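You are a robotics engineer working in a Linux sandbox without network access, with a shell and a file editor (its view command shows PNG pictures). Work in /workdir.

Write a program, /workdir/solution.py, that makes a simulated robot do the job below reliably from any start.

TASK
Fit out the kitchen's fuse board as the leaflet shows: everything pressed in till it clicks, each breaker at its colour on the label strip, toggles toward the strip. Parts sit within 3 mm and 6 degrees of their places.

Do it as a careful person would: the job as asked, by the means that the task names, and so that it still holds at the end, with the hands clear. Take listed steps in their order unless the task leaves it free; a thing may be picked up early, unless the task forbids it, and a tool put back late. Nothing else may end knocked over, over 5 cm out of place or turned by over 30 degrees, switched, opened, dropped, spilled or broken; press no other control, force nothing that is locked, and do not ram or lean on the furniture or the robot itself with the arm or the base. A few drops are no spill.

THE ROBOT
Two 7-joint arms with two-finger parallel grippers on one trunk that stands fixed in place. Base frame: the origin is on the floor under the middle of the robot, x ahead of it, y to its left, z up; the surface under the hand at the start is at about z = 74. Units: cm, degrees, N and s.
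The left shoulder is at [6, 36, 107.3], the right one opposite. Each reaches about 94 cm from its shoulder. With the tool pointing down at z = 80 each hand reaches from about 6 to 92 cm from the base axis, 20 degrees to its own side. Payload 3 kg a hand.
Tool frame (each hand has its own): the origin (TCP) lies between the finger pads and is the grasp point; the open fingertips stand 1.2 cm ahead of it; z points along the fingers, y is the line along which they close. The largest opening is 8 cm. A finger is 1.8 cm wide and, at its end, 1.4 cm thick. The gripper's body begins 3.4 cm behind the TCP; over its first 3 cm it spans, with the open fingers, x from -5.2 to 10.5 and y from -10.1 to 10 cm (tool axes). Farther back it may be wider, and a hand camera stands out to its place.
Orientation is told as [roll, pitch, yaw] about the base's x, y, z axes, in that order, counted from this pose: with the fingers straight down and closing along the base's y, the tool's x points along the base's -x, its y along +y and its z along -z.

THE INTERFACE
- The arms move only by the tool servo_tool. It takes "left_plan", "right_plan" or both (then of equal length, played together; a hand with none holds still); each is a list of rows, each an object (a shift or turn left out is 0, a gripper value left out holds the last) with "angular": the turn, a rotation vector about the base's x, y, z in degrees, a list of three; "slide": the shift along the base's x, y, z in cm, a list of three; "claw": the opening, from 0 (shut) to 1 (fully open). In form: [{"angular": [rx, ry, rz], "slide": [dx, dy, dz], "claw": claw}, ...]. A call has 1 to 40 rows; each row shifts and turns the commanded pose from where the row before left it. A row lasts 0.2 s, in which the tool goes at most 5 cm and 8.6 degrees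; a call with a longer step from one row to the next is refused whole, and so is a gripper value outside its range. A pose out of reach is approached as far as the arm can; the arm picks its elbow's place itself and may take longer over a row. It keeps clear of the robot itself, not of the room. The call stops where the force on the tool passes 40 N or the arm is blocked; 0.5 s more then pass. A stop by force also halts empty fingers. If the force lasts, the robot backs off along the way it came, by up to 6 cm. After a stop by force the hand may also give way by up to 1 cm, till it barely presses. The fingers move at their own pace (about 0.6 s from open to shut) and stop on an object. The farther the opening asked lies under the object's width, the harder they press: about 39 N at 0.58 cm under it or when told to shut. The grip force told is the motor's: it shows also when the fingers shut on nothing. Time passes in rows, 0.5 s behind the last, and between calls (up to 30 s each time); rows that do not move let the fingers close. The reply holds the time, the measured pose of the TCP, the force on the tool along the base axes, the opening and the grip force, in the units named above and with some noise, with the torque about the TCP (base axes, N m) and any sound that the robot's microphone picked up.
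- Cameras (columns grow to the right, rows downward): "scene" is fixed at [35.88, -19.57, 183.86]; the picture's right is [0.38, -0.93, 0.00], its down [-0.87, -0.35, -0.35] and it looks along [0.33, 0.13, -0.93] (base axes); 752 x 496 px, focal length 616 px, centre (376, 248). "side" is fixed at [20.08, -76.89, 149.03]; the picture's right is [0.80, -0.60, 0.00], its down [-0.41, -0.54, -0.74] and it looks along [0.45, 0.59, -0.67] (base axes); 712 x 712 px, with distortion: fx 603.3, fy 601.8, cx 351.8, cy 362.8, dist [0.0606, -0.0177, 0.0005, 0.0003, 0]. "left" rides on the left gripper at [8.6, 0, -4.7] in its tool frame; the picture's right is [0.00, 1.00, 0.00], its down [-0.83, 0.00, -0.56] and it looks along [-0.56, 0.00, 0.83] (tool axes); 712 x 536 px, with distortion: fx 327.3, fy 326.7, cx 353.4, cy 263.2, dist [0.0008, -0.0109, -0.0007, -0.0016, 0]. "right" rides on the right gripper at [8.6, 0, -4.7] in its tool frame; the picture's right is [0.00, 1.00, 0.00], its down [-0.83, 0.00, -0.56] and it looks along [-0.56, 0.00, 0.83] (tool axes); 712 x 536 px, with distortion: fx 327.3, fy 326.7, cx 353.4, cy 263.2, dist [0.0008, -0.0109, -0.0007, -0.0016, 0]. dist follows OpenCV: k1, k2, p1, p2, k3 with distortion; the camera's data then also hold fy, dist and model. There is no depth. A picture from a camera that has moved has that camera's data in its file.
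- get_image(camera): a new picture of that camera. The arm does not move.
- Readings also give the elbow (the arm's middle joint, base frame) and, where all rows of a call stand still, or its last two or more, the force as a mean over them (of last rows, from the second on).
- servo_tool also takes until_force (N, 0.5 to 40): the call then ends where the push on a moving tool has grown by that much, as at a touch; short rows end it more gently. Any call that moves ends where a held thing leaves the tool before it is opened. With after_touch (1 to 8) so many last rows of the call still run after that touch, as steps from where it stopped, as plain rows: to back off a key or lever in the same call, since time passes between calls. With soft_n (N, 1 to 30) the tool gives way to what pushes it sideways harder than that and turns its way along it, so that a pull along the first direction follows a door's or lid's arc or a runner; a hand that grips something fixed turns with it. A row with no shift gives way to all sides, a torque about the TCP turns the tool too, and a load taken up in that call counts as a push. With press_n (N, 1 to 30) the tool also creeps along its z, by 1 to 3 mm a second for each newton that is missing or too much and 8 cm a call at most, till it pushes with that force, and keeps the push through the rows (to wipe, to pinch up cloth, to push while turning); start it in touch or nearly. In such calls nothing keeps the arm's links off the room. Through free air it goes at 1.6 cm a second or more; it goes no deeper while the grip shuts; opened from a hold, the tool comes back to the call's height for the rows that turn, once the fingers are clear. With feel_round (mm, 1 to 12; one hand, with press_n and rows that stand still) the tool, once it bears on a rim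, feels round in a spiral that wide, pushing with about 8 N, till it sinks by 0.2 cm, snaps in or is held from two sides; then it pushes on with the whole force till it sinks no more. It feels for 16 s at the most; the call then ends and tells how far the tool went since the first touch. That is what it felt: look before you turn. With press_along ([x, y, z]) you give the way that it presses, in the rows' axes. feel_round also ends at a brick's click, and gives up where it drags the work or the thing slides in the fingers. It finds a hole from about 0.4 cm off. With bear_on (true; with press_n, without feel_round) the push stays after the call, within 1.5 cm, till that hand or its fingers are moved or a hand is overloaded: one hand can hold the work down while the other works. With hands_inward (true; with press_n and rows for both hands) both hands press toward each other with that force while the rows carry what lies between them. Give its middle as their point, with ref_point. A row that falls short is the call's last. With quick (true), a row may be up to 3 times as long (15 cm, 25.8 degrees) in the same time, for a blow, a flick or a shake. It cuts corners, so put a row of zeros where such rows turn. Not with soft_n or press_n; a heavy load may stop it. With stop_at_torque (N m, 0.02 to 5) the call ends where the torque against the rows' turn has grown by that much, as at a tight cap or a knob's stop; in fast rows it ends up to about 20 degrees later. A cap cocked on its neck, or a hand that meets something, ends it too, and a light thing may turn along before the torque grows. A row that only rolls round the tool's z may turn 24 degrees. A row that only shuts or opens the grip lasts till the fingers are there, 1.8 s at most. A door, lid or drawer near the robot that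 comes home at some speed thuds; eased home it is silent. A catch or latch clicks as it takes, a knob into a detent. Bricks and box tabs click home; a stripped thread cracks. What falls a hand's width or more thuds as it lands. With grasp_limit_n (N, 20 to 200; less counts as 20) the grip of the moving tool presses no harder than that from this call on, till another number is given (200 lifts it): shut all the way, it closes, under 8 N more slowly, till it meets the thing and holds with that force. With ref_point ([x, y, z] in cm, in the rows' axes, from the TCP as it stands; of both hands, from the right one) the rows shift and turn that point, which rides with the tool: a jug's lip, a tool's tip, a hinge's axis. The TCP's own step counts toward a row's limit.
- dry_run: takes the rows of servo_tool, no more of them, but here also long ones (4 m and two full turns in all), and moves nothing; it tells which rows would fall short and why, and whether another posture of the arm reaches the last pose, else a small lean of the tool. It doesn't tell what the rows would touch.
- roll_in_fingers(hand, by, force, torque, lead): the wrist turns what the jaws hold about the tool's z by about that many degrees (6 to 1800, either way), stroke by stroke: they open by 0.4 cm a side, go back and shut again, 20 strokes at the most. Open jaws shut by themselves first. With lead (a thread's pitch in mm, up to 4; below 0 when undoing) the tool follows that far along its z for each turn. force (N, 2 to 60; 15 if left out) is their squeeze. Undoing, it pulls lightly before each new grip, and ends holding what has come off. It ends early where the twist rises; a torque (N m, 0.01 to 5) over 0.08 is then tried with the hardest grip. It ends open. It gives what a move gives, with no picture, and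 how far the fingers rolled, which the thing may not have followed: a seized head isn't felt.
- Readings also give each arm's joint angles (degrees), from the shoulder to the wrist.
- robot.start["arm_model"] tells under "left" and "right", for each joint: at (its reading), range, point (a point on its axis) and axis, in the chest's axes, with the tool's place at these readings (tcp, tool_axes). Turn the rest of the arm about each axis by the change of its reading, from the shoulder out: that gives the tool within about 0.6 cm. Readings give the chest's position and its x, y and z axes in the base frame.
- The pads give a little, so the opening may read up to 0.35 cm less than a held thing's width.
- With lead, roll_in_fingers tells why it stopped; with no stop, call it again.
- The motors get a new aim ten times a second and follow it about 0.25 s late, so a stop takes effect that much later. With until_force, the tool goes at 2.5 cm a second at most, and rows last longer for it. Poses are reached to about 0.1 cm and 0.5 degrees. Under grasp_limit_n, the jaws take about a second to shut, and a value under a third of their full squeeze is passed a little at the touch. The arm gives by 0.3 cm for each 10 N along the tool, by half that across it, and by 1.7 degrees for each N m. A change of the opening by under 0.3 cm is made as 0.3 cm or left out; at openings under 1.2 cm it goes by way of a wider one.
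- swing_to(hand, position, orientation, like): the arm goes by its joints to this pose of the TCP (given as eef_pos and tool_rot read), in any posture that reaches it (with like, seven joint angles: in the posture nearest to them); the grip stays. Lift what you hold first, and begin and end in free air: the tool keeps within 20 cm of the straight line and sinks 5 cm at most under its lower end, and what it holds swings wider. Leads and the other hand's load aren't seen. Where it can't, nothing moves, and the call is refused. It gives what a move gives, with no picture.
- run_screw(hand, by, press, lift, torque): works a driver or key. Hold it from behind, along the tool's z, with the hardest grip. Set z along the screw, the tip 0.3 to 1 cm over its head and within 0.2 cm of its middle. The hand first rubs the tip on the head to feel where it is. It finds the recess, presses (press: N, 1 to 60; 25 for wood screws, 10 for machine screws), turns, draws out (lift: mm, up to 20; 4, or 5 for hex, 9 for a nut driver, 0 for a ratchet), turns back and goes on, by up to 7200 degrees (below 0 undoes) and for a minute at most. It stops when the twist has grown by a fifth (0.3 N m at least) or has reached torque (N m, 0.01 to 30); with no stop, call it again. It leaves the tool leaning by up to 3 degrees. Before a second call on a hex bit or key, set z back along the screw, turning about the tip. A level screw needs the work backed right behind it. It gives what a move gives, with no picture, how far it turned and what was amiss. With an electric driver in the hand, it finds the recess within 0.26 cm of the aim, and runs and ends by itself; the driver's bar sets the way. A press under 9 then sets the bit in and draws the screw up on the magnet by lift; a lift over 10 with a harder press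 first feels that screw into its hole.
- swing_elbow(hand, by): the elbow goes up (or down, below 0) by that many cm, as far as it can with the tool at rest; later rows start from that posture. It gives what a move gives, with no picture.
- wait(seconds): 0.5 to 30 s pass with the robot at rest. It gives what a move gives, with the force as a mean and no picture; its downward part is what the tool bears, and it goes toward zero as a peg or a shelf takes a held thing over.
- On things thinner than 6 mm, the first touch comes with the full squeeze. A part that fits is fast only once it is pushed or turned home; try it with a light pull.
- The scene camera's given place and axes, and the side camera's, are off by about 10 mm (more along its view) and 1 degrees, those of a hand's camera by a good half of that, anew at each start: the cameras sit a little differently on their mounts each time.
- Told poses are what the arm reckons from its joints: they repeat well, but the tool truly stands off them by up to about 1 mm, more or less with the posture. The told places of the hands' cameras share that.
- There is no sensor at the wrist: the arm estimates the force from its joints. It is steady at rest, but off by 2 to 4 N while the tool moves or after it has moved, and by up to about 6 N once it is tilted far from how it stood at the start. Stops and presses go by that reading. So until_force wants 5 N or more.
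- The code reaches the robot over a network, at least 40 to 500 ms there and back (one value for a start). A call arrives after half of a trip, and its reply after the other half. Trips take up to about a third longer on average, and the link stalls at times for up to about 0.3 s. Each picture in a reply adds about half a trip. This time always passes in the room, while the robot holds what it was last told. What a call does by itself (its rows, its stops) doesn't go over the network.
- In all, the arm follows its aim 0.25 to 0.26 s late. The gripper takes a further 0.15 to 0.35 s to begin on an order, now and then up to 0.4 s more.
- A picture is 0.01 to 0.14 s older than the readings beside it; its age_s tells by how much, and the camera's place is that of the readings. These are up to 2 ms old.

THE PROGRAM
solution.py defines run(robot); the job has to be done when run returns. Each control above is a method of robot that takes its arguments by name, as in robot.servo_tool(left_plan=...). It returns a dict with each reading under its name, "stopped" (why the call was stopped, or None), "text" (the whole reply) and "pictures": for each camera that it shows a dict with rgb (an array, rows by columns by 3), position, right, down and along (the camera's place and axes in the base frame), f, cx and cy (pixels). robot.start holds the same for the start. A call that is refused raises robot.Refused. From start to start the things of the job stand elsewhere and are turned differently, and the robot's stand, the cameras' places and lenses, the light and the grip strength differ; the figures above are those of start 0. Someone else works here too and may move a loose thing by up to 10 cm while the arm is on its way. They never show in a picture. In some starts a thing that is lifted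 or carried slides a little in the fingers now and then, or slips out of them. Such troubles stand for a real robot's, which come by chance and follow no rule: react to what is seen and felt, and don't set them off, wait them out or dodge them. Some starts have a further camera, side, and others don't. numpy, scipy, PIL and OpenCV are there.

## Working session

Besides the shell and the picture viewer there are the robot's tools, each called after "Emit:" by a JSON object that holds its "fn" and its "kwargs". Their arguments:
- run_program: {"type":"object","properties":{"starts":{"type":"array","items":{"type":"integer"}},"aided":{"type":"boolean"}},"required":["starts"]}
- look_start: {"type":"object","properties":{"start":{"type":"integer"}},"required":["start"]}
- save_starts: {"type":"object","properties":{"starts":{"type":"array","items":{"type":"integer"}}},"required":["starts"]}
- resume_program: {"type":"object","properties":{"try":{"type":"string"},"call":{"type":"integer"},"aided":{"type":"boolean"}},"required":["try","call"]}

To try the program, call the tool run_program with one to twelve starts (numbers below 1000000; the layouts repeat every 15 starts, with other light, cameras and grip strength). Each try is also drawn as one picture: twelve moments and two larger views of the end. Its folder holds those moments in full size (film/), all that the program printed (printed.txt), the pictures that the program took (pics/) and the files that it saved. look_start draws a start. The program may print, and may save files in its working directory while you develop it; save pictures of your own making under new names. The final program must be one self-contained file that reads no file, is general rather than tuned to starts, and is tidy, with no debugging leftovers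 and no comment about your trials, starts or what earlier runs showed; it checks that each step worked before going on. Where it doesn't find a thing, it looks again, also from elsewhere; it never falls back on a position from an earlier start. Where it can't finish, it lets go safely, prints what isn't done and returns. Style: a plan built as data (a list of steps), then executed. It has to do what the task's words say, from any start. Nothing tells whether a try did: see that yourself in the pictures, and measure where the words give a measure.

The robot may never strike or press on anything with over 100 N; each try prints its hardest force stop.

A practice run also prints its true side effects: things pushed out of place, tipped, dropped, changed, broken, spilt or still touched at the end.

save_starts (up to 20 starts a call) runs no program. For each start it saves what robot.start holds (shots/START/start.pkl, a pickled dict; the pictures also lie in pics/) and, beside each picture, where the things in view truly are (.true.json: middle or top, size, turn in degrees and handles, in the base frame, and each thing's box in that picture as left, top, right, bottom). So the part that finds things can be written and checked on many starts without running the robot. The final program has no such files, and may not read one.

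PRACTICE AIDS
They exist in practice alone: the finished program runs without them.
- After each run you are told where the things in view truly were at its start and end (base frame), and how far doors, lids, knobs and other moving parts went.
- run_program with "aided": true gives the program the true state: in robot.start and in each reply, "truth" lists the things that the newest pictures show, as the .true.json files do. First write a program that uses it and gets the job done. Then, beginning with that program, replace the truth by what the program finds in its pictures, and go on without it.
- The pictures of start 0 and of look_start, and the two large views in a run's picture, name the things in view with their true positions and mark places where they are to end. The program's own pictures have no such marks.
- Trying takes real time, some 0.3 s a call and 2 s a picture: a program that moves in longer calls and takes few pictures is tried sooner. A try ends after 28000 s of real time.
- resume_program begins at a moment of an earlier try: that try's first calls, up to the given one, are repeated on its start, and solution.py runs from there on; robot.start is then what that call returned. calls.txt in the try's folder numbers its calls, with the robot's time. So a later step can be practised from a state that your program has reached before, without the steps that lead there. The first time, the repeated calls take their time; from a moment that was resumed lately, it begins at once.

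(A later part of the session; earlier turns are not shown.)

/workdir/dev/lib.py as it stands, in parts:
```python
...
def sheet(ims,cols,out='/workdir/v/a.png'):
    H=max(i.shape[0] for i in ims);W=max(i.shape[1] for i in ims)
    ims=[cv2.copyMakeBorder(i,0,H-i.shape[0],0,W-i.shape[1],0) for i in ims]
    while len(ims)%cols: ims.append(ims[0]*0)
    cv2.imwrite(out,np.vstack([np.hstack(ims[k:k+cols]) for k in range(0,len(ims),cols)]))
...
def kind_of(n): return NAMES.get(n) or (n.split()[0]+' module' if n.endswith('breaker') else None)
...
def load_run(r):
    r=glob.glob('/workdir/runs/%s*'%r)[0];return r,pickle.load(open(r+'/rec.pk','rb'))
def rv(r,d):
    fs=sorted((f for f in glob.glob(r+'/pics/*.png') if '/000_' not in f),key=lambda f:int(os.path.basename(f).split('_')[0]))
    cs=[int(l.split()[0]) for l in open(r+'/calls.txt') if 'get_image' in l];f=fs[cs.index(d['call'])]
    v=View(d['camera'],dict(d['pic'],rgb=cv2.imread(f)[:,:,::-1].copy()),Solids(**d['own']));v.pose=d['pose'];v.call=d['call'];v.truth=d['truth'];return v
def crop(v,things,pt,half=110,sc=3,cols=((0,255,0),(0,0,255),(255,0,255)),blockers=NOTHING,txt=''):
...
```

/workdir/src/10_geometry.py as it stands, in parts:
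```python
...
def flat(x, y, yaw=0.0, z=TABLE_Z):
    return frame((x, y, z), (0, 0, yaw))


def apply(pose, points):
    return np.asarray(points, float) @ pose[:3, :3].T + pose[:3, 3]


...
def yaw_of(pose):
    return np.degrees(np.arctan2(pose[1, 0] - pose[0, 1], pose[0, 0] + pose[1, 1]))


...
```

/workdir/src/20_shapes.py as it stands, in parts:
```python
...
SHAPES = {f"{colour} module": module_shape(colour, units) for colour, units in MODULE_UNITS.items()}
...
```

```bash
cd /workdir; cat src/70_*.py src/80_*.py src/90_*.py
```

```text
# ------------------------------------------------- what stands where, as seen

# Where each hand looks from: its aim's distance to its own side of the board, heading inward, height and tilt.
TOUR = ((33, -90, 32, 0), (33, 0, 32, 0), (33, 90, 32, 0), (4, 70, 26, 0), (0, 0, 26, 0), (0, -90, 26, 0), (0, -170, 26, 20))
CAMERA_IN_TOOL = np.array([8.6, 0, -4.7])
GAZE_IN_TOOL = np.array([-0.44, 0, 0.9])


class Bench:
    """The board, the leaflet and the parts, kept up to date from the cameras."""

    def __init__(self, robot):
        self.robot, self.rng = robot, np.random.default_rng(0)
        self.arms = [Arm(robot, side) for side in ("right", "left")]
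        self.board, self.table, self.leaflet = None, None, NOTHING
        self.mounts, self.palettes = {}, {}
        self.loose, self.fitted = [], []

    @property
    def ground(self):
        return TABLE + BOARD.solids[:1].at(self.board)

    @property
    def fixed(self):
        return BOARD.solids[1:].at(self.board) + self.leaflet + solids_of(self.fitted)

    def things(self, *without):
        return self.fixed + solids_of(part for part in self.loose if part not in without)

    def make_room_for(self, arm):
        for other in self.arms:
            if other is not arm and np.linalg.norm(other.pose[:3, 3] - other.rest[:3, 3]) > 2:
                other.go(raised(other.pose, max(TABLE_Z + 22 - other.pose[2, 3], 0)), other.rest, within=2)

    def look(self, arm):
        picture = self.robot.get_image(camera=arm.side)["pictures"][arm.side]
        view = View(arm.side, picture, hand_at(arm.pose, arm.reading("opening"))[:6].grown(0.2))
        view.correct(self.mounts.get(arm.side, np.zeros(6)))
        return view

    def look_from(self, arm, target, heading, height, tilt=0):
        """Takes a picture with the camera aimed at a point of the table from this height."""
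        tool = tool_at((0, 0, 0), heading) @ frame(turn=(0, tilt, 0))
        gaze = tool[:3, :3] @ GAZE_IN_TOOL
        tool[:3, 3] = (*target[:2], TABLE_Z + 1) + gaze * height / gaze[2] - tool[:3, :3] @ CAMERA_IN_TOOL
        tool = arm.drawn_in(tool, 70)
        self.make_room_for(arm)
        if arm.follow(arm.path(arm.pose, raised(arm.pose, max(tool[2, 3] - arm.pose[2, 3], 0)), tool)):
            raise Trouble("the hand met something on its way")
        return self.look(arm)

    def tour(self, turn=0):
        """Pictures of the board and of both its sides, from all round."""
        views = []
        for arm in self.arms:
            arm.open(FULL_OPENING)
            views += [self.look_from(arm, apply(self.board, (0, arm.outward * aside, 0)),
                                     arm.outward * (heading + turn), height, tilt) for aside, heading, height, tilt in TOUR]
        return views

    def overviews(self):
        """Pictures that may show the whole board: from the fixed cameras, then from each hand."""
        self.make_room_for(None)
        for camera in ("scene", "side"):
            if camera in self.robot.start["pictures"]:
                yield View(camera, self.robot.get_image(camera=camera)["pictures"][camera])
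        for arm in self.arms:
            yield self.look_from(arm, (arm.shoulder[0] + 68, 12 * arm.outward), 0, 45)

    def find_board(self):
        """Places the board, and calibrates the hands' cameras on it. Returns the pictures taken."""
        for overview in self.overviews():
            self.board = match_board(overview)
            if self.board is None:
                continue
            views, sightings = self.tour(), []
            for view in sorted(views, key=lambda view: np.linalg.norm(view.eye - self.board[:3, 3])):
                pose = sight_board(view, self.board, 2.4 if sightings else 4.8)
                if pose is not None:
                    sightings.append((view, pose))
                    self.board = flat(*pose[:2, 3], yaw_of(pose))
            if all(sum(view.camera == arm.side for view, _ in sightings) >= 3 for arm in self.arms):
                self.board, self.mounts = calibrate(sightings)
                for view in views:
                    view.correct(self.mounts[view.camera])
                return views
        raise Trouble("the board was not found")

    def evidence(self, views, parts=()):
        """The pictures, with the fixed things and these loose parts accounted for."""
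        evidence = [Evidence(view, self.palettes[view.camera]) for view in views]
        for seen in evidence:
            seen.explain(BOARD.solids.at(self.board), BOARD.materials)
            seen.explain(self.leaflet)
            for part in (*self.fitted, *parts):
                seen.explain(part.solids, part.shape.materials)
        return evidence

    def learn_room(self, views):
        """Finds the colours, the leaflet and the table in the first pictures. Returns the labels of the strip."""
        self.palettes = {arm.side: learn_palette([view for view in views if view.camera == arm.side], self.board)
                         for arm in self.arms}
        self.leaflet = find_leaflet(self.evidence(views), self.board, self.rng).grown(0.5)
        evidence = self.evidence(views)
        self.table = find_table(evidence, self.board)
        return read_strip(evidence, self.board)

    def find_parts(self, views, kinds):
        """Seeks loose parts of these kinds, the most colourful first. Returns the kinds not found."""
        evidence, self.loose = self.evidence(views), []
        missing = sorted(kinds, key=lambda kind: kind.split()[0] in ("black", "white", "grommet"))
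        for standing, enough in ((True, 0.3), (False, 0.12)):
            for kind in list(missing):
                found = [find_part(kind, evidence, self.table, self.things().grown(0.1), self.rng, upright)
                         for upright in {True, standing}]
                part = max(found, key=lambda part: part.quality + 0.1 * part.standing)
                if part.quality > enough:
                    missing.remove(kind)
                    self.loose.append(part)
                    for seen in evidence:
                        seen.explain(part.solids, part.shape.materials)
        return missing

    def survey(self, kinds, views=()):
        """Finds the loose parts, looking again from other sides for any that is missing."""
        views = list(views or self.tour())
        if self.find_parts(views, kinds):
            self.find_parts(views + self.tour(turn=-30), kinds)

    def check_place(self, arm, part):
        """Refines where a part is by a look from just above it."""
        view = self.look(arm)
        spread = (0.4, 0.4, 0, 0, 0, 4) if part.standing else (0.25, 0.25, 0.25, 3, 3, 3)
        pose, share = refine(part.shape, part.pose, [view], self.things(part), spread, (0.5, 0.35, 0.25, 0.15, 0.15))
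        evidence = self.evidence([view], [other for other in self.loose if other is not part])
        part.pose, part.quality = pose, share * agreement(part.shape, pose[None], evidence)[0]
        if part.quality < 0.08:
            raise Trouble(f"the {part.kind} is not where it was seen")

    def check_hold(self, arm, view, part, grip):
        """The grip on a held part as the picture shows it; the part may have slid or swung in the fingers."""
        tool, fits = arm.pose, []
        for slide in np.arange(0, 1.7, 0.4):
            start = np.linalg.inv(tool) @ raised(tool, -slide) @ np.linalg.inv(grip)
            values, share = fit_outline(part.shape, [view], lambda v: tool @ nudged(start, v, np.zeros(3)),
                                        (0.25, 0.05, 0.25, 0.7, 4, 0.7), (0.35, 0.25, 0.15, 0.1, 0.1))
            fits.append((share - 0.03 * slide, nudged(start, values, np.zeros(3))))
        share, held = max(fits, key=lambda fit: fit[0])
        if share < 0.3:
            raise Trouble(f"the {part.kind} is not held as it was taken")
        return np.linalg.inv(held)

    def check_seat(self, view, seat, blockers):
        """The seat as this picture shows the board around it."""
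        values, _ = fit_outline(BOARD, [view], lambda v: nudged(self.board, v, seat[:3, 3]),
                                (0.1, 0.1, 0.04, 0.1, 0.1, 0.15), (0.3, 0.2, 0.15, 0.1), blockers)
        return nudged(seat, values)

# ----------------------------------------------------------------- the job

BAR_COLOURS = ("green", "blue", "blue")  # from left to right, as the leaflet shows them
TALLEST_PART = Solids.of([(0, 200, -200, 200, TABLE_Z - 5, TABLE_Z + 7.3)])


@dataclass
class Step:
    """A kind of part to be pressed into a seat, which is a pose in the board's frame."""
    kind: str
    seat: np.ndarray
    place: str


def make_plan(labels):
    """The leaflet's steps in its order: grommets, bars, then the modules from left to right."""
    rows = list(zip((10, 0, -10), ("left", "middle", "right"), BAR_COLOURS))
    return ([Step("grommet", frame((HOLE_X, y, FLOOR - 0.75)), f"{name} hole") for y, name, _ in rows]
            + [Step(f"{colour} bar", frame((RIB_X, y, FLOOR)), f"{name} rib") for y, name, colour in rows]
            + [Step(f"{colour} module", frame((RAIL_X, y, FLOOR + 0.2)), f"label {number} of the strip")
               for number, (colour, y) in enumerate(labels, 1)])


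class Fitter:
    """Carries out steps: takes parts, brings them over and presses them home."""

    def __init__(self, bench):
        self.bench, self.barred = bench, []

    def choose(self, step):
        """The easiest next move toward a step that the arm can really make."""
        bench = self.bench
        planner = Planner(bench.arms, bench.table, bench.ground, bench.fixed, bench.loose, self.barred)
        parts = [part for part in bench.loose if part.kind == step.kind]
        if not parts:
            raise Trouble(f"no {step.kind} was found")
        for _ in range(8):
            move = min((planner.next_move(part, bench.board @ step.seat) for part in parts), key=lambda move: move.cost)
            if not np.isfinite(move.cost):
                break
            bench.make_room_for(move.arm)
            taking, leaving = move.part.pose @ move.approach, move.goal @ move.grip
            if move.arm.can_follow(raised(taking, 10), taking, raised(taking, 10), raised(leaving, 10), leaving):
                return move
            self.barred.append((move.arm, move.part.kind, move.choice))
        raise Trouble(f"no grip on the {step.kind} was found")

    def travel(self, arm, tool, carried=None, grip=None):
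        """Brings the tool above a pose, at the least height that clears everything on the way."""
        obstacles = self.bench.things(carried) + TALLEST_PART
        for height in np.arange(max(tool[2, 3] + 3, TABLE_Z + 9), TABLE_Z + 36, 0.7):
            waypoints = raised(arm.pose, max(height - arm.pose[2, 3], 0)), raised(tool, height - tool[2, 3])
            path = arm.path(*waypoints)
            moving = hand_at(path, FULL_OPENING, 0) + arm.forearm(path)
            if carried:
                moving += carried.shape.solids.grown(0.6).at(path @ np.linalg.inv(grip))
            if moving.gaps(obstacles, 1).min() >= 1:
                return arm.go(*waypoints)
        raise Trouble("there is no clear way")

    def take(self, move):
        arm, part = move.arm, move.part
        arm.open(move.opening)
        self.travel(arm, part.pose @ move.approach)
        self.bench.check_place(arm, part)
        tool = part.pose @ move.approach
        arm.go(raised(tool, arm.pose[2, 3] - tool[2, 3]), within=0.15)
        if arm.lower(tool, stride=0.5):
            raise Trouble(f"the hand met something on its way down to the {part.kind}")
        arm.go(tool, within=0.15, until_force=8)
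        arm.open(0)
        part.pose = arm.pose @ np.linalg.inv(move.grip)
        if abs(arm.reading("opening") - move.width) > 0.45:
            raise Trouble(f"the fingers did not close on the {part.kind} as they should")

    def sight(self, move):
        """Measures the hold and the goal in one picture; returns the goal."""
        view = self.bench.look(move.arm)
        move.grip = self.bench.check_hold(move.arm, view, move.part, move.grip)
        if not move.seats:
            return move.goal
        held = move.part.shape.solids.at(move.arm.pose @ np.linalg.inv(move.grip))
        return self.bench.check_seat(view, move.goal, (solids_of(self.bench.fitted + self.bench.loose) + held).grown(0.2))

    def set_down(self, move):
        arm = move.arm
        self.travel(arm, move.goal @ move.grip, move.part, move.grip)
        tool = self.sight(move) @ move.grip
        arm.go(raised(tool, arm.pose[2, 3] - tool[2, 3]))
        if not (arm.lower(raised(tool, 0.6), stride=0.5) or arm.lower(raised(tool, -0.8))):
            raise Trouble(f"the {move.part.kind} did not meet the table")
        arm.open(move.width + 1.6)
        arm.lift()
        move.part.pose = move.goal

    def press_home(self, move):
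        arm, is_module = move.arm, move.part.kind.endswith("module")
        aside, hover = frame((0, -0.4 * is_module, 0)), 2.8 if is_module else 1.5
        self.travel(arm, move.goal @ aside @ move.grip, move.part, move.grip)
        tool = self.sight(move) @ aside @ move.grip
        arm.go(raised(tool, arm.pose[2, 3] - tool[2, 3]), within=0.15)
        arm.lower(raised(tool, hover), stride=0.5)
        for _ in range(3):
            tool = self.sight(move) @ frame((0, -0.03 * is_module, 0)) @ move.grip
            arm.clicked = False
            arm.go(raised(tool, hover), within=0.05, until_force=12)
            arm.lower(raised(tool, -0.1))
            if not arm.press():
                arm.play([{"slide": [0, 0, -0.2]}] * 4 + [{}])
            if arm.clicked:
                arm.open(move.width + 1.6)
                arm.lift()
                self.bench.loose.remove(move.part)
                self.bench.fitted.append(Part(move.part.kind, move.goal))
                return
            arm.lift()
        raise Trouble(f"the {move.part.kind} did not click")

    def let_go(self, move):
        """Puts a part that is still held back where it was taken, and gets the hand clear."""
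        arm = move.arm
        with suppress(Trouble):
            if arm.holding:
                self.travel(arm, move.part.pose @ move.grip, move.part, move.grip)
        with suppress(Trouble):
            if arm.holding:
                arm.lower(raised(arm.pose, TABLE_Z - arm.pose[2, 3]), stride=0.4)
        arm.open(max(move.width + 1.6, arm.reading("opening")))
        with suppress(Trouble):
            arm.go(raised(arm.pose, max(TABLE_Z + 14 - arm.pose[2, 3], 0)))

    def carry_out(self, step, kinds):
        """Makes moves till the step's part is home. After any trouble, the parts of these kinds are sought anew."""
        troubles = 0
        for _ in range(16):
            move = None
            try:
                move = self.choose(step)
                self.take(move)
                if move.seats:
                    return self.press_home(move)
                self.set_down(move)
            except Trouble as trouble:
                troubles += 1
                if move:
                    self.let_go(move)
                if troubles > 6:
                    raise
                print(f"{step.place}: {trouble}; looking again.")
                self.bench.survey(kinds)
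                self.barred.clear()
        raise Trouble("too many moves were needed")


def run(robot):
    bench, plan = Bench(robot), None
    try:
        views = bench.find_board()
        labels = bench.learn_room(views)
        if not labels:
            raise Trouble("the label strip could not be read")
        plan = make_plan(labels)
        bench.survey([step.kind for step in plan], views)
        fitter = Fitter(bench)
        while plan:
            fitter.carry_out(plan[0], [step.kind for step in plan])
            plan.pop(0)
        print("All parts clicked home.")
    except Trouble as trouble:
        print(f"Stopped: {trouble}. Not fitted:", "; ".join(f"{s.kind} at {s.place}" for s in plan) if plan else "everything")
    with suppress(Trouble):
        bench.make_room_for(None)

# ---- development logging only (not part of the final program)
import pickle, time, traceback
LOG=open('log.txt','w');REC=[];NPIC=[0];CALL=[0]
np.set_printoptions(precision=2,suppress=True,linewidth=250)
def log(*a): print(*a,file=LOG,flush=True)
def P6(T): return '%s/%s'%(T[:3,3].round(2),np.degrees(Rotation.from_matrix(T[:3,:3]).as_rotvec()).round(1))
def wrap(cls,name,after,before=None):
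    f=getattr(cls,name)
    def g(*a,**k):
        t=time.time();b=before(*a,**k) if before else None
        try: r=f(*a,**k)
        except Trouble as e:
            log('  !%s: %s'%(name,e));raise
        after(r,b,time.time()-t,*a,**k);return r
    setattr(cls,name,g)
class Spy:
    def __init__(s,robot): s.r=robot;s.start=robot.start;s.Refused=robot.Refused;s.pics=[]
    def servo_tool(s,**k):
        CALL[0]+=1;o=s.r.servo_tool(**k);h='left' if 'left_plan' in k else 'right'
        ex=[l for l in o['text'].split('\n') if not l.startswith(('t:','left_','right_','chest','left j','right j','truth'))]
        log('    c%d %s n%d %s'%(CALL[0],h[0],len(k[h+'_plan']),''.join('%s=%s '%(a[:5],b) for a,b in k.items() if a in('until_force','press_n','feel_round'))),o[h+'_eef_pos'],o[h+'_tool_rot'],'F',o[h+'_ft_force'],'op',o[h+'_opening'],o[h+'_finger_force'],'t',o['t'],[e[:90] for e in ex] or '')
        return o
    def dry_run(s,**k):
        CALL[0]+=1;o=s.r.dry_run(**k)
        if 'fall short' in o['text']: log('    dry',o['text'][:260])
        return o
    def get_image(s,camera):
        CALL[0]+=1;o=s.r.get_image(camera=camera);s.truth=o.get('truth');return o
    def __getattr__(s,n): return getattr(s.r,n)
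def slim(v): return dict(call=v.call,camera=v.camera,pic=v.pic,own=vars(v.own),pose=v.pose,truth=v.truth)
_vi=View.__init__
def vi(s,camera,picture,own=NOTHING):
    _vi(s,camera,picture,own);s.call=CALL[0];s.pic={k:x for k,x in picture.items() if k!='rgb'};s.truth=getattr(SPY[0],'truth',None)
View.__init__=vi
def state(b): return dict(board=b.board,leaflet=vars(b.leaflet),table=b.table if not any(r[0]=='survey' for r in REC) else None,pal=b.palettes,loose=[(p.kind,p.pose.copy()) for p in b.loose],fitted=[(p.kind,p.pose) for p in b.fitted])
LAST=[None];SPY=[None]
wrap(Bench,'look',lambda r,b,t,*a:LAST.__setitem__(0,r))
wrap(Bench,'find_board',lambda r,b,t,s:log('board',P6(s.board),s.mounts,'t%.0f'%t))
def fp(r,b,t,s,views,kinds):
    REC.append(('survey',[slim(v) for v in views],kinds,state(s)))
    log('parts t%.0f missing'%t,r,' '.join('%s(%.1f,%.1f,%.0f q%.2f%s)'%(p.kind.split()[0][:3]+p.kind[-3],*p.centre[:2],yaw_of(p.pose),p.quality,'' if p.standing else ' z%.1f up%s'%(p.centre[2],p.pose[2,:3].round(2))) for p in s.loose))
wrap(Bench,'find_parts',fp)
def ch(m,b,t,s,step):
    f=lambda T:'tilt%.0f head%.0f st%.1f'%(np.linalg.norm(m.arm.bearing(T)[0]),m.arm.bearing(T)[1],m.arm.stretch(T))
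    log('MOVE c%d for %s %s: %s %s %s w%.1f/%.1f %s -> %s %s cost %.1f t%.1f'%(CALL[0],step.kind,step.place,m.arm.side,m.part.kind,m.part.centre,m.width,m.opening,f(m.part.pose@m.approach),'SEAT' if m.seats else m.goal[:2,3],f(m.goal@m.grip),m.cost,t))
wrap(Fitter,'choose',ch)
_cp=Bench.check_place
def cp(s,arm,part):
    p0=part.pose.copy();st=state(s)
    try: _cp(s,arm,part)
    finally:
        REC.append(('place',slim(LAST[0]),part.kind,p0,part.pose.copy(),st));log('  place',P6(np.linalg.inv(p0)@part.pose),'q%.2f'%part.quality)
Bench.check_place=cp
SH=[0];_fo=fit_outline
def fit_outline(*a,**k):
    r=_fo(*a,**k);SH.append(r[1]);del SH[:-8];return r
def hb(s,arm,view,part,grip): REC.append(['hold',slim(view),part.kind,arm.pose,grip,None,state(s)])
def ha(r,b,t,s,arm,view,part,grip):
    REC[-1][5]=r;log('  hold',P6(grip@np.linalg.inv(r)),'shares',np.array(SH[-5:]))
wrap(Bench,'check_hold',ha,hb)
def cs(r,b,t,s,view,seat,bl): REC.append(('seat',view.call,seat,r));log('  seat',(r-seat)[:3,3],turn_between(seat,r),'share %.2f'%SH[-1])
wrap(Bench,'check_seat',cs)
CUR=[None]
wrap(Fitter,'press_home',lambda *a:None,lambda s,m:CUR.__setitem__(0,m))
wrap(Fitter,'take',lambda *a:None);wrap(Fitter,'set_down',lambda *a:None)
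def off(a): 
    m=CUR[0];T=a.pose@np.linalg.inv(m.grip);return P6(np.linalg.inv(m.goal)@T)
wrap(Arm,'press',lambda r,b,t,a,*x,**k:log('  PRESS',CUR[0].part.kind,'touch',b,'end',off(a),'click',r),lambda a,*x,**k:off(a))
_run=run
def run(robot):
    SPY[0]=Spy(robot);t=time.time()
    try: _run(SPY[0])
    except Exception: log(traceback.format_exc());print(traceback.format_exc()[-600:])
    finally: pickle.dump(REC,open('rec.pk','wb'));print('real %.0f s, %d calls'%(time.time()-t,CALL[0]))
```

```bash
cd /workdir; cat dev/lib.py; ls dev runs shots; cat runs/012_start31/log.txt | grep -v '^    c' | head -120
```

```text
import glob,pickle,time,json,sys,os
for f in sorted(glob.glob('/workdir/src/[1-8]*.py')): exec(compile(open(f).read(),f,'exec'))
def toolpose(o,h):
    T=frame(o[h+'_eef_pos']);T[:3,:3]=Rotation.from_euler('xyz',o[h+'_tool_rot'],degrees=True).as_matrix()@np.diag([-1.,1,-1]);return T
def lv(f,cam):
    d=pickle.load(open(f,'rb'))
    own=NOTHING if cam=='scene' else hand_at(toolpose(d['o'],cam),d['o'][cam+'_opening'])[:6].grown(0.2)
    v=View(cam,d['pic'],own);v.o=d['o'];v.name=os.path.basename(f)[:-4];return v
def rundir(s): return sorted(glob.glob('/workdir/runs/01[01]_start%d'%s))[-1]
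def survey(s):
    r=rundir(s)
    return lv(r+'/s0.pkl','scene'),[lv(r+'/r%d.pkl'%i,'right') for i in range(7)],[lv(r+'/l%d.pkl'%i,'left') for i in range(7)]
def draw(v,things,blockers=NOTHING,sc=1,col=(0,255,0)):
    im=cv2.resize(np.ascontiguousarray(v.rgb[:,:,::-1]),None,fx=sc,fy=sc,interpolation=cv2.INTER_CUBIC)
    for shape,pose in things:
        P=apply(pose,shape.outline[:,0]);k=((shape.outline[:,2]@pose[:3,:3].T)*(v.eye-P)).sum(1)>=0
        k&=v.sees(P,blockers+shape.solids.at(pose).grown(-.04))
        for q in v.project(P[k]): cv2.circle(im,tuple(int(round(a)) for a in ((q+.5)*sc-.5)),0 if sc<2 else 1,col,-1)
    return im if v.camera=='scene' else np.ascontiguousarray(im[::-1,::-1])
def sheet(ims,cols,out='/workdir/v/a.png'):
    H=max(i.shape[0] for i in ims);W=max(i.shape[1] for i in ims)
    ims=[cv2.copyMakeBorder(i,0,H-i.shape[0],0,W-i.shape[1],0) for i in ims]
    while len(ims)%cols: ims.append(ims[0]*0)
    cv2.imwrite(out,np.vstack([np.hstack(ims[k:k+cols]) for k in range(0,len(ims),cols)]))
np.set_printoptions(precision=3,suppress=True,linewidth=200)
NAMES={'cable grommet':'grommet','green earth bar':'green bar','blue neutral bar':'blue bar','red main switch':'red module','black trip switch':'black module','white blank':'white module'}
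def kind_of(n): return NAMES.get(n) or (n.split()[0]+' module' if n.endswith('breaker') else None)
def truth(s):
    T=json.load(open('/workdir/shots/%d/pics/000_scene.true.json'%(s%15)))['things']
    A=[t for v in pickle.load(open(rundir(s)+'/truth.pk','rb')).values() if v for t in v]+T
    out=[]
    for t in A:
        k=kind_of(t['name'])
        if k and not any(np.hypot(*(p[:2,3]-t['centre'][:2]))<.5 for _,p in out): out.append((k,flat(*t['centre'][:2],t['yaw']+90)))
    return out
def calsurvey(s):
    S,R,L=survey(s);B,err=pickle.load(open('/workdir/dev/cal.pk','rb'))[s]
    for v in R+L: v.correct(err[v.camera])
    return S,R,L,B
def load_run(r):
    r=glob.glob('/workdir/runs/%s*'%r)[0];return r,pickle.load(open(r+'/rec.pk','rb'))
def rv(r,d):
    fs=sorted((f for f in glob.glob(r+'/pics/*.png') if '/000_' not in f),key=lambda f:int(os.path.basename(f).split('_')[0]))
    cs=[int(l.split()[0]) for l in open(r+'/calls.txt') if 'get_image' in l];f=fs[cs.index(d['call'])]
    v=View(d['camera'],dict(d['pic'],rgb=cv2.imread(f)[:,:,::-1].copy()),Solids(**d['own']));v.pose=d['pose'];v.call=d['call'];v.truth=d['truth'];return v
def crop(v,things,pt,half=110,sc=3,cols=((0,255,0),(0,0,255),(255,0,255)),blockers=NOTHING,txt=''):
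    u,w=v.project(pt).round().astype(int);x0,y0=max(0,min(u-half,712-2*half)),max(0,min(w-half,536-2*half))
    im=cv2.resize(np.ascontiguousarray(v.rgb[y0:y0+2*half,x0:x0+2*half,::-1]),None,fx=sc,fy=sc,interpolation=cv2.INTER_CUBIC)
    im=(255*(im/255.)**.7).astype(np.uint8)
    for (shape,pose),col in zip(things,cols):
        P=apply(pose,shape.outline[:,0]);k=((shape.outline[:,2]@pose[:3,:3].T)*(v.eye-P)).sum(1)>=0
        k&=v.sees(P,blockers+shape.solids.at(pose).grown(-.04))
        for q in v.project(P[k]): cv2.circle(im,tuple(int(round(a)) for a in ((q-(x0,y0)+.5)*sc-.5)),1,col,-1)
    im=np.ascontiguousarray(im[::-1,::-1]);cv2.putText(im,'%d %s'%(getattr(v,'call',0),txt),(4,18),0,.6,(0,255,255),2);return im
dev:
base.py
cal.pk
col.pk
crop.py
dims.pk
edgefit.py
fitboard.py
found.pk
geo.py
lib.py
show.py
t1.py
t_b.py
t_cal.py
t_col.py
t_col2.py
t_dims.py
t_ev.py
t_find.py
t_pad.py
t_plan.py
t_tab.py
t_why.py

runs:
002_start1
003_start1
004_start1
005_start1
006_start1
007_start1
008_start15
008_start17
008_start18
008_start20
008_start22
008_start26
009_start17
009_start18
010_start30
010_start43
011_start31
011_start32
011_start33
011_start34
011_start35
011_start36
011_start37
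011_start38
011_start39
011_start40
011_start41
011_start42
012_start31

shots:
0
1
10
11
12
13
14
2
3
4
5
6
7
8
9
board [ 74.99 -17.03  74.  ]/[ 0.   0.  -0.1] {'left': array([-0.4 , -0.03,  0.6 ,  0.12,  0.09,  0.12]), 'right': array([-0.12,  0.33,  0.98,  0.26, -0.22, -0.18])} t75
parts t8 missing [] greb(88.8,-43.1,17 q0.54) blub(84.1,18.2,28 q0.49) blub(79.4,8.7,-9 q0.33) redu(71.5,2.3,-0 q0.53) puru(63.9,-44.8,5 q0.64) bluu(63.9,18.3,23 q0.44) orau(74.5,-47.5,5 q0.56) greu(74.4,18.1,-26 q0.64) puru(64.5,-53.4,2 q0.66) puru(63.0,13.0,-0 q0.38) orau(84.9,2.0,-3 q0.53) greu(69.0,-36.2,-4 q0.56) grom(89.7,-56.7,11 q0.73) grom(81.9,25.1,-4 q0.65) grom(72.0,-64.5,-40 q0.64) blau(76.9,-41.7,-17 q0.61) whiu(76.4,-53.6,30 q0.76) blau(64.0,8.3,5 q0.54) whiu(70.2,31.9,10 q0.66)
MOVE c36 for grommet left hole: right grommet [ 71.99 -64.54  74.82] w3.0/4.6 tilt20 head20 st59.9 -> SEAT tilt20 head15 st68.5 cost 2.6 t13.8
  place [0.02 0.03 0.  ]/[-0. -0. -0.] q0.87
  hold [0.21 0.04 0.01]/[ 0.3 -1.3 -0. ] shares [0.73 0.43 0.41 0.48 0.5 ]
  seat [-0.03  0.03  0.02] [ 0.01  0.01 -0.03] share 0.99
  hold [ 0.13  0.03 -0.04]/[ 0.3 -1.3 -0. ] shares [0.81 0.62 0.52 0.41 0.21]
  seat [0.01 0.02 0.01] [0.06 0.01 0.03] share 0.74
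  PRESS grommet touch [0.05 0.03 0.65]/[-0.1 -0.1  0.1] end [0.45 0.14 0.3 ]/[-0.3 -0.8  0.4] click False
MOVE c57 for grommet middle hole: right grommet [ 89.67 -56.69  74.83] w3.0/4.6 tilt30 head161 st70.4 -> SEAT tilt30 head180 st63.8 cost 4.8 t3.7
  place [ 0.11 -0.01  0.  ]/[ 0.  0. -0.] q0.74
  hold [-0.07  0.    0.1 ]/[0.  0.3 0. ] shares [0.76 0.34 0.4  0.34 0.38]
  seat [0.01 0.03 0.04] [-0.05  0.04  0.02] share 0.94
  hold [ 0.02 -0.    0.01]/[-0.   0.1 -0. ] shares [0.86 0.86 0.51 0.51 0.46]
  seat [ 0.01  0.01 -0.01] [ 0.01  0.   -0.01] share 1.00
  PRESS grommet touch [0.05 0.04 0.16]/[-0.4  0.   0.1] end [0.05 0.01 0.01]/[ 0.  -0.6  0.3] click True
MOVE c78 for grommet right hole: left grommet [81.85 25.12 74.82] w3.0/4.6 tilt0 head-94 st68.7 -> [59.49 -6.03] tilt0 head-0 st60.3 cost 10.2 t7.2
  place [0.03 0.01 0.  ]/[-0. -0. -0.] q0.90
  hold [ 0.11  0.07 -0.04]/[ 0.2 -1.8  0. ] shares [0.84 0.48 0.55 0.61 0.38]
MOVE c94 for grommet right hole: right grommet [59.49 -6.03 74.83] w3.0/4.6 tilt5 head30 st52.0 -> SEAT tilt5 head-0 st68.0 cost 0.8 t6.2
  place [-0.09 -0.02  0.  ]/[ 0. -0. -0.] q0.92
  hold [0.05 0.01 0.18]/[ 0.1  2.3 -0. ] shares [0.7  0.36 0.42 0.34 0.36]
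  seat [0.03 0.02 0.03] [ 0.02  0.   -0.03] share 0.99
  hold [-0.02 -0.01 -0.  ]/[-0.1  0.1 -0. ] shares [0.7  0.53 0.48 0.46 0.26]
  seat [0.   0.   0.03] [ 0.01 -0.01 -0.01] share 0.97
  PRESS grommet touch [0.03 0.   0.31]/[ 0.1 -0.1  0.1] end [0.11 0.02 0.07]/[-0.  -1.1 -0. ] click True
MOVE c114 for green bar left rib: right green bar [ 88.79 -43.12  75.17] w7.0/8.0 tilt15 head197 st70.9 -> SEAT tilt15 head180 st65.8 cost 5.2 t0.4
  place [-0.08  0.06 -0.  ]/[-0.  -0.  -0.3] q0.09
  hold [0.25 0.   0.36]/[ 0.1 -2.8 -0. ] shares [0.77 0.56 0.34 0.42 0.39]
  seat [-0.01  0.01  0.02] [-0.02  0.01 -0.02] share 0.94
  hold [ 0.12 -0.    0.21]/[0.  2.1 0. ] shares [0.68 0.54 0.47 0.49 0.44]
  seat [0.   0.03 0.  ] [ 0.   -0.   -0.01] share 1.00
  PRESS green bar touch [0.04 0.   1.16]/[ 0.  -0.3 -0.2] end [0.33 0.02 0.41]/[ 0.2 -0.7 -0.1] click True
MOVE c135 for blue bar middle rib: left blue bar [84.1  18.19 75.16] w7.0/8.0 tilt10 head-152 st69.8 -> [59.49 -6.03] tilt10 head-180 st57.9 cost 10.0 t7.3
  place [-0.18  0.01  0.  ]/[-0. -0. -0.] q0.34
  hold [ 0.14 -0.01  0.01]/[-0.3 -8.6 -0.2] shares [0.87 0.61 0.58 0.61 0.41]
MOVE c151 for blue bar middle rib: right blue bar [59.49 -6.03 75.17] w7.0/8.0 tilt0 head-0 st53.7 -> SEAT tilt0 head-0 st66.9 cost 0.1 t6.7
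  place [ 0.19 -0.01  0.  ]/[0.  0.  0.5] q0.59
  hold [-0.48 -0.01  0.3 ]/[ 0.2  2.1 -0.3] shares [0.84 0.41 0.56 0.4  0.39]
  seat [ 0.01 -0.01  0.02] [-0.   -0.01 -0.02] share 0.97
  hold [-0.02 -0.04  0.02]/[ 0.  -0.2 -0.1] shares [0.86 0.7  0.5  0.52 0.47]
  seat [ 0.07  0.   -0.05] [ 0.02  0.06 -0.1 ] share 0.86
  PRESS blue bar touch [0.12 0.02 1.  ]/[-0.1  0.2 -0.2] end [0.33 0.09 0.9 ]/[ 0.2 -0.2  0.1] click False
  hold [ 0.14  0.01 -0.12]/[-0.2 11.9  0.1] shares [0.62 0.24 0.42 0.42 0.41]
  seat [ 0.02 -0.02  0.03] [ 0.02 -0.02  0.  ] share 0.98
  PRESS blue bar touch [-0.03  0.07  0.64]/[0.4 0.2 0.4] end [-0.03  0.01  0.24]/[0.2 0.1 0.2] click False
  hold [-0.48 -0.01  0.16]/[-0.4  4.1 -0.2] shares [0.73 0.44 0.44 0.25 0.5 ]
  seat [ 0.06 -0.02  0.03] [ 0.04 -0.02 -0.01] share 0.88
  PRESS blue bar touch [ 0.04 -0.03  0.84]/[-0.  -0.1  0. ] end [0.18 0.03 0.83]/[ 0.3 -1.1  0.1] click False
  !press_home: the blue bar did not click
parts t8 missing [] blub(79.4,8.7,-8 q0.35) redu(71.5,2.3,-0 q0.42) puru(64.6,-53.4,2 q0.60) bluu(63.9,18.3,23 q0.45) orau(74.6,-47.5,5 q0.56) greu(74.4,18.1,-26 q0.64) puru(63.9,-44.8,5 q0.59) puru(63.0,13.0,-0 q0.38) orau(84.9,2.0,-3 q0.53) greu(69.0,-36.1,-4 q0.47) blau(76.9,-41.7,-16 q0.59) whiu(70.2,31.9,10 q0.72) blau(64.0,8.3,5 q0.51) whiu(76.4,-53.6,30 q0.71) blub(60.2,-5.8,1 q0.14)
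MOVE c221 for blue bar middle rib: right blue bar [60.19 -5.77 75.22] w7.0/8.0 tilt2 head1 st53.9 -> SEAT tilt0 head-0 st66.9 cost 0.1 t10.0
  place [ 0.11 -0.05 -0.  ]/[-0.  -0.  -0.4] q0.56
  hold [-0.38 -0.01  0.22]/[-0.4  3.8  0.2] shares [0.88 0.6  0.57 0.54 0.39]
  seat [ 0.   -0.02  0.01] [-0.03  0.01 -0.03] share 0.97
  hold [-0.18  0.03  0.1 ]/[-0.  -0.8  0.1] shares [0.82 0.66 0.46 0.53 0.24]
  seat [ 0.09  0.02 -0.07] [ 0.01  0.08 -0.08] share 0.86
  PRESS blue bar touch [0.13 0.06 0.99]/[-0.2 -0.3  0.1] end [0.21 0.08 0.93]/[-0.3 -0.8 -0.1] click False
  hold [-0.12  0.03 -0.04]/[ 0.2 12.6  0.1] shares [0.76 0.26 0.4  0.38 0.43]
  seat [ 0.04 -0.05 -0.01] [ 0.03  0.01 -0.03] share 0.98
  PRESS blue bar touch [ 0.07 -0.08  0.83]/[-0.2 -0.3  0.1] end [ 0.15 -0.06  0.79]/[-0.4 -0.2 -0.5] click False
  hold [-0.35 -0.03 -1.46]/[-0.6 15.2  0.2] shares [0.52 0.52 0.5  0.41 0.77]
  seat [ 0.08 -0.01  0.02] [-0.   -0.01 -0.03] share 0.90
  PRESS blue bar touch [ 0.1   0.01 -0.06]/[0.  0.1 0. ] end [ 0.13 -0.21 -1.42]/[-0.9  4.9 -0.7] click False
  !press_home: the blue bar did not click
parts t8 missing [] blub(79.4,8.7,-8 q0.39) redu(71.5,2.3,-0 q0.49) puru(63.9,-44.9,5 q0.62) bluu(63.9,18.3,23 q0.46) orau(74.6,-47.5,5 q0.57) greu(74.4,18.1,-26 q0.66) puru(64.6,-53.4,2 q0.67) puru(63.0,13.0,-0 q0.38) orau(84.9,2.0,-3 q0.52) greu(69.0,-36.1,-3 q0.49) blau(76.9,-41.7,-16 q0.62) whiu(70.2,31.9,10 q0.69) blau(64.0,8.3,5 q0.54) whiu(76.4,-53.6,30 q0.69) blub(59.9,-5.3,-5 q0.58 z74.5 up[1.   0.01 0.03])
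MOVE c292 for blue bar middle rib: left blue bar [79.36  8.67 75.17] w1.4/3.0 tilt5 head-98 st70.0 -> [ 59.49 -18.03] tilt5 head-90 st67.0 cost 11.1 t10.1
  place [ 0.06 -0.2   0.  ]/[-0.   0.  -0.1] q0.63
  hold [-0.05  0.13  0.15]/[ 1.5  0.2 -0. ] shares [0.89 0.88 0.53 0.5  0.37]
MOVE c308 for blue bar middle rib: right blue bar [ 59.49 -18.03  75.17] w7.0/8.0 tilt0 head-0 st48.9 -> SEAT tilt0 head-0 st66.9 cost 0.1 t9.9
  place [0.18 0.06 0.  ]/[0.  0.  0.3] q0.64
  hold [ 0.13 -0.01 -0.22]/[-0.3 11.5  0. ] shares [0.61 0.38 0.59 0.54 0.38]
  seat [ 0.03 -0.01  0.02] [ 0.01 -0.   -0.03] share 0.96
  hold [-0.54 -0.    0.12]/[-0.1 11.2 -0.1] shares [1.   0.3  0.56 0.58 0.47]
  seat [0.05 0.   0.02] [-0.03 -0.   -0.02] share 0.83
  PRESS blue bar touch [-0.   -0.05  0.67]/[ 0.  -0.3 -0. ] end [-0.15 -0.02  0.08]/[-0.3 -1.4 -0. ] click False
  hold [-0.28  0.01  0.18]/[0.6 3.3 0. ] shares [0.97 0.4  0.44 0.6  0.74]
  seat [ 0.04 -0.    0.03] [-0.04 -0.01 -0.01] share 0.76
  PRESS blue bar touch [0.02 0.09 0.79]/[-0.1  0.   0. ] end [-0.12  0.06  0.67]/[ 0.  -0.5 -0.2] click False
  hold [-0.06 -0.01  0.05]/[-0.1 -0.3  0. ] shares [0.98 0.61 0.61 0.52 0.86]
  seat [ 0.08 -0.01 -0.07] [-0.04  0.1   0.01] share 0.81
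  PRESS blue bar touch [0.06 0.01 0.83]/[-0.1 -0.2 -0. ] end [0.19 0.02 0.85]/[-0.  -0.7 -0.4] click False
  !press_home: the blue bar did not click
parts t10 missing [] redu(71.5,2.3,-0 q0.49) puru(64.6,-53.4,2 q0.60) bluu(63.9,18.3,23 q0.47) orau(74.6,-47.5,5 q0.55) greu(74.4,18.1,-26 q0.64) puru(63.9,-44.9,5 q0.60) puru(63.0,13.0,-0 q0.35) orau(84.9,2.0,-3 q0.50) greu(69.0,-36.1,-3 q0.49) blau(76.9,-41.7,-16 q0.60) whiu(70.2,31.9,10 q0.70) blau(64.0,8.3,5 q0.55) whiu(76.4,-53.7,30 q0.68) blub(60.2,-5.1,-174 q0.40 z74.5 up[-0.3   0.03 -0.95]) blub(60.3,-17.9,0 q0.24)
MOVE c378 for blue bar middle rib: right blue bar [ 60.28 -17.9   75.17] w7.0/8.0 tilt0 head0 st49.7 -> SEAT tilt0 head-0 st66.9 cost 0.1 t25.5
  place [ 0.14 -0.06  0.  ]/[0.  0.  0.3] q0.64
  hold [-0.44 -0.01  0.33]/[-0.   2.  -0.1] shares [0.88 0.61 0.58 0.57 0.27]
  seat [ 0.03 -0.01  0.02] [ 0.02  0.01 -0.03] share 0.96
  hold [-0.   -0.02  0.02]/[-0.1  0.2 -0.1] shares [0.9  0.71 0.47 0.52 0.5 ]
  seat [ 0.09  0.03 -0.07] [ 0.01  0.09 -0.11] share 0.86
  PRESS blue bar touch [0.11 0.04 1.03]/[ 0.2 -0.1 -0. ] end [0.23 0.07 0.95]/[-0.1 -0.1  0.2] click False
  hold [-0.04  0.    0.13]/[ 0.   1.7 -0.1] shares [0.87 0.21 0.39 0.44 0.39]
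  seat [ 0.04 -0.04  0.01] [ 0.02 -0.01 -0.01] share 0.93
  PRESS blue bar touch [ 0.05 -0.05  1.  ]/[ 0.  -0.1  0.1] end [0.21 0.01 0.98]/[-0.1 -0.3 -0.1] click False
  hold [-0.11  0.01  0.03]/[-0.   0.9  0. ] shares [0.83 0.8  0.42 0.39 0.42]
  seat [ 0.03 -0.04  0.02] [ 0.02 -0.02 -0.01] share 0.93
  PRESS blue bar touch [ 0.05 -0.03  0.99]/[ 0.1 -0.4 -0.1] end [ 0.16 -0.    0.94]/[-0.4 -0.7 -0. ] click False
  !press_home: the blue bar did not click
parts t10 missing [] redu(71.5,2.3,-0 q0.45) puru(63.9,-44.9,5 q0.61) bluu(63.9,18.3,23 q0.46) orau(74.6,-47.5,5 q0.54) greu(74.4,18.1,-26 q0.61) puru(64.6,-53.4,2 q0.64) puru(63.0,13.0,-0 q0.36) orau(84.9,2.0,-3 q0.51) greu(69.0,-36.2,-3 q0.50) blau(76.9,-41.7,-16 q0.56) whiu(76.4,-53.7,30 q0.71) blau(64.0,8.3,5 q0.54) whiu(70.2,31.9,10 q0.66) blub(60.2,-5.1,-164 q0.37 z74.6 up[-0.36  0.07 -0.93]) blub(60.9,-18.0,0 q0.13)
MOVE c447 for blue bar middle rib: right blue bar [ 60.93 -17.99  75.17] w7.0/8.0 tilt5 head0 st48.8 -> SEAT tilt5 head-0 st65.3 cost 0.1 t24.1
  place [ 0.17 -0.02  0.  ]/[0.  0.  0.1] q0.62
  hold [-0.11 -0.   -0.04]/[-0.   9.2  0. ] shares [0.59 0.36 0.54 0.57 0.46]
  seat [ 0.01 -0.02  0.  ] [ 0.01  0.   -0.01] share 0.99
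  hold [-0.47 -0.    0.12]/[-0.   9.1 -0.1] shares [0.97 0.33 0.52 0.33 0.5 ]
  seat [ 0.08 -0.02  0.01] [-0.07  0.01 -0.01] share 0.90
  PRESS blue bar touch [ 0.05 -0.    0.87]/[-0.3  0.1  0. ] end [ 0.06 -0.    0.83]/[-0.2 -0.3 -0. ] click False
  hold [-0.11  0.    0.09]/[ 0.3 -0.5  0.1] shares [0.96 0.61 0.39 0.41 0.68]
  seat [ 0.05 -0.    0.01] [ 0.04 -0.   -0.03] share 0.76
  PRESS blue bar touch [-0.03 -0.01  0.86]/[ 0.   0.1 -0. ] end [ 0.   -0.01  0.83]/[ 0.  -1.  -0.1] click False
  hold [-0.04 -0.01  0.01]/[-0.1 -0.2  0. ] shares [0.93 0.6  0.42 0.43 0.68]
  seat [0.04 0.   0.  ] [ 0.04 -0.   -0.01] share 0.69
  PRESS blue bar touch [ 0.02 -0.01  0.82]/[-0.  -0.  -0.2] end [ 0.04 -0.    0.82]/[ 0.1 -0.2 -0.4] click False
  !press_home: the blue bar did not click
parts t11 missing [] redu(71.5,2.3,-0 q0.50) puru(63.9,-44.9,5 q0.60) bluu(63.9,18.3,23 q0.45) orau(74.6,-47.5,5 q0.57) greu(74.4,18.1,-26 q0.63) puru(64.6,-53.4,2 q0.66) puru(63.0,13.0,-0 q0.37) orau(84.9,2.0,-3 q0.50) greu(69.0,-36.2,-3 q0.48) blau(76.9,-41.7,-16 q0.60) whiu(70.2,31.9,10 q0.70) blau(64.0,8.3,5 q0.56) whiu(76.4,-53.7,30 q0.70) blub(59.9,-5.3,-5 q0.59 z74.5 up[1.   0.01 0.04]) blub(61.7,-17.9,0 q0.12)
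MOVE c519 for blue bar middle rib: right blue bar [ 61.65 -17.94  75.29] w7.0/8.0 tilt1 head0 st50.5 -> SEAT tilt0 head-0 st66.9 cost 0.1 t21.6
  place [ 0.06 -0.08 -0.  ]/[0.  0.  0.3] q0.60
  hold [-0.41 -0.01  0.18]/[-0.3  2.9  0.1] shares [0.91 0.76 0.58 0.55 0.38]
  seat [ 0.01 -0.02  0.02] [ 0.01 -0.   -0.03] share 0.95
  hold [-0.05  0.    0.05]/[ 0. -0. -0.] shares [0.91 0.68 0.5  0.53 0.38]
  seat [ 0.1   0.02 -0.06] [ 0.02  0.08 -0.08] share 0.88
```

```bash
cd /workdir/dev; cat > t_a.py <<'E'
from lib import *
r,R=load_run('012')
for i,x in enumerate(R):
    if x[0]=='place':
        d=x[1];tt=[t for t in (d['truth'] or []) if kind_of(t['name'])==x[2]]
        t=min(tt,key=lambda t:np.linalg.norm(np.array(t['centre'][:2])-x[4][:2,3])) if tt else None
        print(i,d['call'],x[2],'before',x[3][:3,3],'after',x[4][:3,3],round(yaw_of(x[4]),1),'|',t and (t['centre'],t['yaw'],t['size']))
print(t)
E
python3 t_a.py; cat t_dims.py | head -60
```

```text
1 39 grommet before [ 71.987 -64.538  74.   ] after [ 72.019 -64.529  74.   ] -40.4 | ([72.0, -64.5, 74.8], -126.0, [3.0, 3.0, 1.7])
6 60 grommet before [ 89.673 -56.692  74.   ] after [ 89.785 -56.679  74.   ] 11.4 | ([89.7, -56.6, 74.8], -74.0, [3.0, 3.0, 1.7])
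11 81 grommet before [81.855 25.119 74.   ] after [81.888 25.123 74.   ] -3.9 | ([81.8, 25.2, 74.8], -105.0, [3.0, 3.0, 1.7])
13 97 grommet before [59.491 -6.03  74.   ] after [59.405 -6.046 74.   ] -0.0 | ([59.4, -6.0, 74.8], -11.0, [3.0, 3.0, 1.7])
18 117 green bar before [ 88.793 -43.116  74.   ] after [ 88.7   -43.082  74.   ] 16.3 | ([88.7, -43.0, 75.2], -73.0, [7.0, 1.4, 2.5])
23 138 blue bar before [84.104 18.19  74.   ] after [83.939 18.118 74.   ] 27.9 | ([84.1, 18.2, 75.2], -62.0, [7.0, 1.4, 2.5])
25 154 blue bar before [59.491 -6.03  74.   ] after [59.677 -6.041 74.   ] 0.5 | ([59.5, -6.0, 75.2], -90.0, [7.0, 1.4, 2.5])
35 224 blue bar before [60.224 -5.764 74.052] after [60.335 -5.81  74.052] 0.3 | ([60.2, -5.8, 75.2], -89.0, [7.0, 1.4, 2.5])
45 295 blue bar before [79.363  8.67  74.   ] after [79.389  8.464 74.   ] -8.4 | ([79.3, 8.6, 75.2], -98.0, [7.0, 1.4, 2.5])
47 311 blue bar before [ 59.491 -18.03   74.   ] after [ 59.674 -17.971  74.   ] 0.3 | ([59.6, -17.9, 75.2], -90.0, [7.0, 1.4, 2.5])
57 381 blue bar before [ 60.277 -17.896  74.   ] after [ 60.419 -17.955  74.   ] 0.5 | ([60.3, -17.9, 75.2], -90.0, [7.0, 1.4, 2.5])
67 450 blue bar before [ 60.927 -17.993  74.   ] after [ 61.095 -18.007  74.   ] 0.6 | ([61.0, -18.0, 75.2], -89.0, [7.0, 1.4, 2.5])
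77 522 blue bar before [ 61.674 -17.936  74.129] after [ 61.739 -18.018  74.129] 0.7 | ([61.7, -18.0, 75.2], -89.0, [7.0, 1.4, 2.5])
{'name': 'blue neutral bar', 'centre': [61.7, -18.0, 75.2], 'size': [7.0, 1.4, 2.5], 'yaw': -89.0, 'tilt': 0, 'foot_top_z': [74.0, 76.5]}
exec(open('/workdir/dev/lib.py').read())
acc={};D=[]
for s in range(30,44):
    S,R,L,B=calsurvey(s);T=truth(s)
    for i,(k,P) in enumerate(T):
        bl=sum((SHAPES[a].solids.at(b) for j,(a,b) in enumerate(T) if j!=i),BOARD.solids.at(B)).grown(.15)
        V=[v for v in R+L if np.linalg.norm(v.eye-P[:3,3])<42];sh=SHAPES[k]
        arr=lambda x:nudged(P,(x[0],x[1],0,0,0,x[2]))
        x,q=fit_outline(sh,V,arr,[.3,.3,2],(.3,.2,.15),bl);D.append((k,x,q));Q=arr(x)
        for v in V:
            pts,px,n,st=v.edges_near(sh,Q,bl,.25)
            loc=apply(np.linalg.inv(Q),pts)
            for l,p,u,nn,ss in zip(loc,pts,px,n,st):
                if ss<.02: continue
                J=np.array([(v.project(p+.01*Q[:3,a])-v.project(p))@nn/.01 for a in range(3)])
                e=(u-v.project(p))@nn
                acc.setdefault(k,[]).append(np.r_[l,J,e,ss])
for k in SHAPES:
    x=np.array([d[1] for d in D if d[0]==k]);q=[d[2] for d in D if d[0]==k]
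    print(k,len(x),'mean',x.mean(0),'sd',x.std(0),'share %.2f min %.2f'%(np.mean(q),min(q)))
pickle.dump(acc,open('dims.pk','wb'))
for k,a in acc.items():
    a=np.array(a);l=a[:,:3];J=a[:,3:6];e=a[:,6];cols={}
    sh=SHAPES[k]
    if k=='grommet':
        r=np.hypot(l[:,0],l[:,1])
        for z in np.unique(l[:,2].round(2)):
            for rr in np.unique(r.round(2)):
                m=(abs(l[:,2]-z)<.006)&(abs(r-rr)<.006)
                if m.sum()>20: cols['r%.2f@%.2f'%(rr,z)]=m*(J[:,:2]*l[:,:2]).sum(1)/r;cols['z%.2f'%z]=m*J[:,2]
    else:
        C=sh.solids.corners()
        for ax in range(3):
            tog=l[:,2]>6.61
            for val in np.unique((C[:,ax] if ax==2 else abs(C[:,ax])).round(3)):
                m=abs((l[:,ax] if ax==2 else abs(l[:,ax]))-val)<1e-3
                if m.sum()>20: cols['xyz'[ax]+'%.2f'%val]=m*J[:,ax]*(1 if ax==2 else np.sign(l[:,ax]))
    A=np.array(list(cols.values())).T;x=np.zeros(A.shape[1])
    for _ in range(15):
        w=1/(1+((e-A@x)/.6)**2);x=np.linalg.solve(A.T*w@A+np.eye(len(x)),A.T*w@e)
    print(k,{n:round(float(v),2) for n,v in zip(cols,x)})
```

```bash
cd /workdir/dev; cat > t_a.py <<'E'
from lib import *
r,R=load_run('012')
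ims=[]
for i in (18,23,25,45,1,6):
    x=R[i];v=rv(r,x[1]);tt=[t for t in v.truth if kind_of(t['name'])==x[2]]
    t=min(tt,key=lambda t:np.linalg.norm(np.array(t['centre'][:2])-x[4][:2,3]))
    P=flat(*t['centre'][:2],yaw_of(x[4]));sh=SHAPES[x[2]]
    ims.append(crop(v,[(sh,P)],apply(P,sh.centre),half=100 if 'bar' in x[2] else 50,sc=3 if 'bar' in x[2] else 6))
sheet(ims,3)
E
python3 t_a.py
```

```text
(no output)
```

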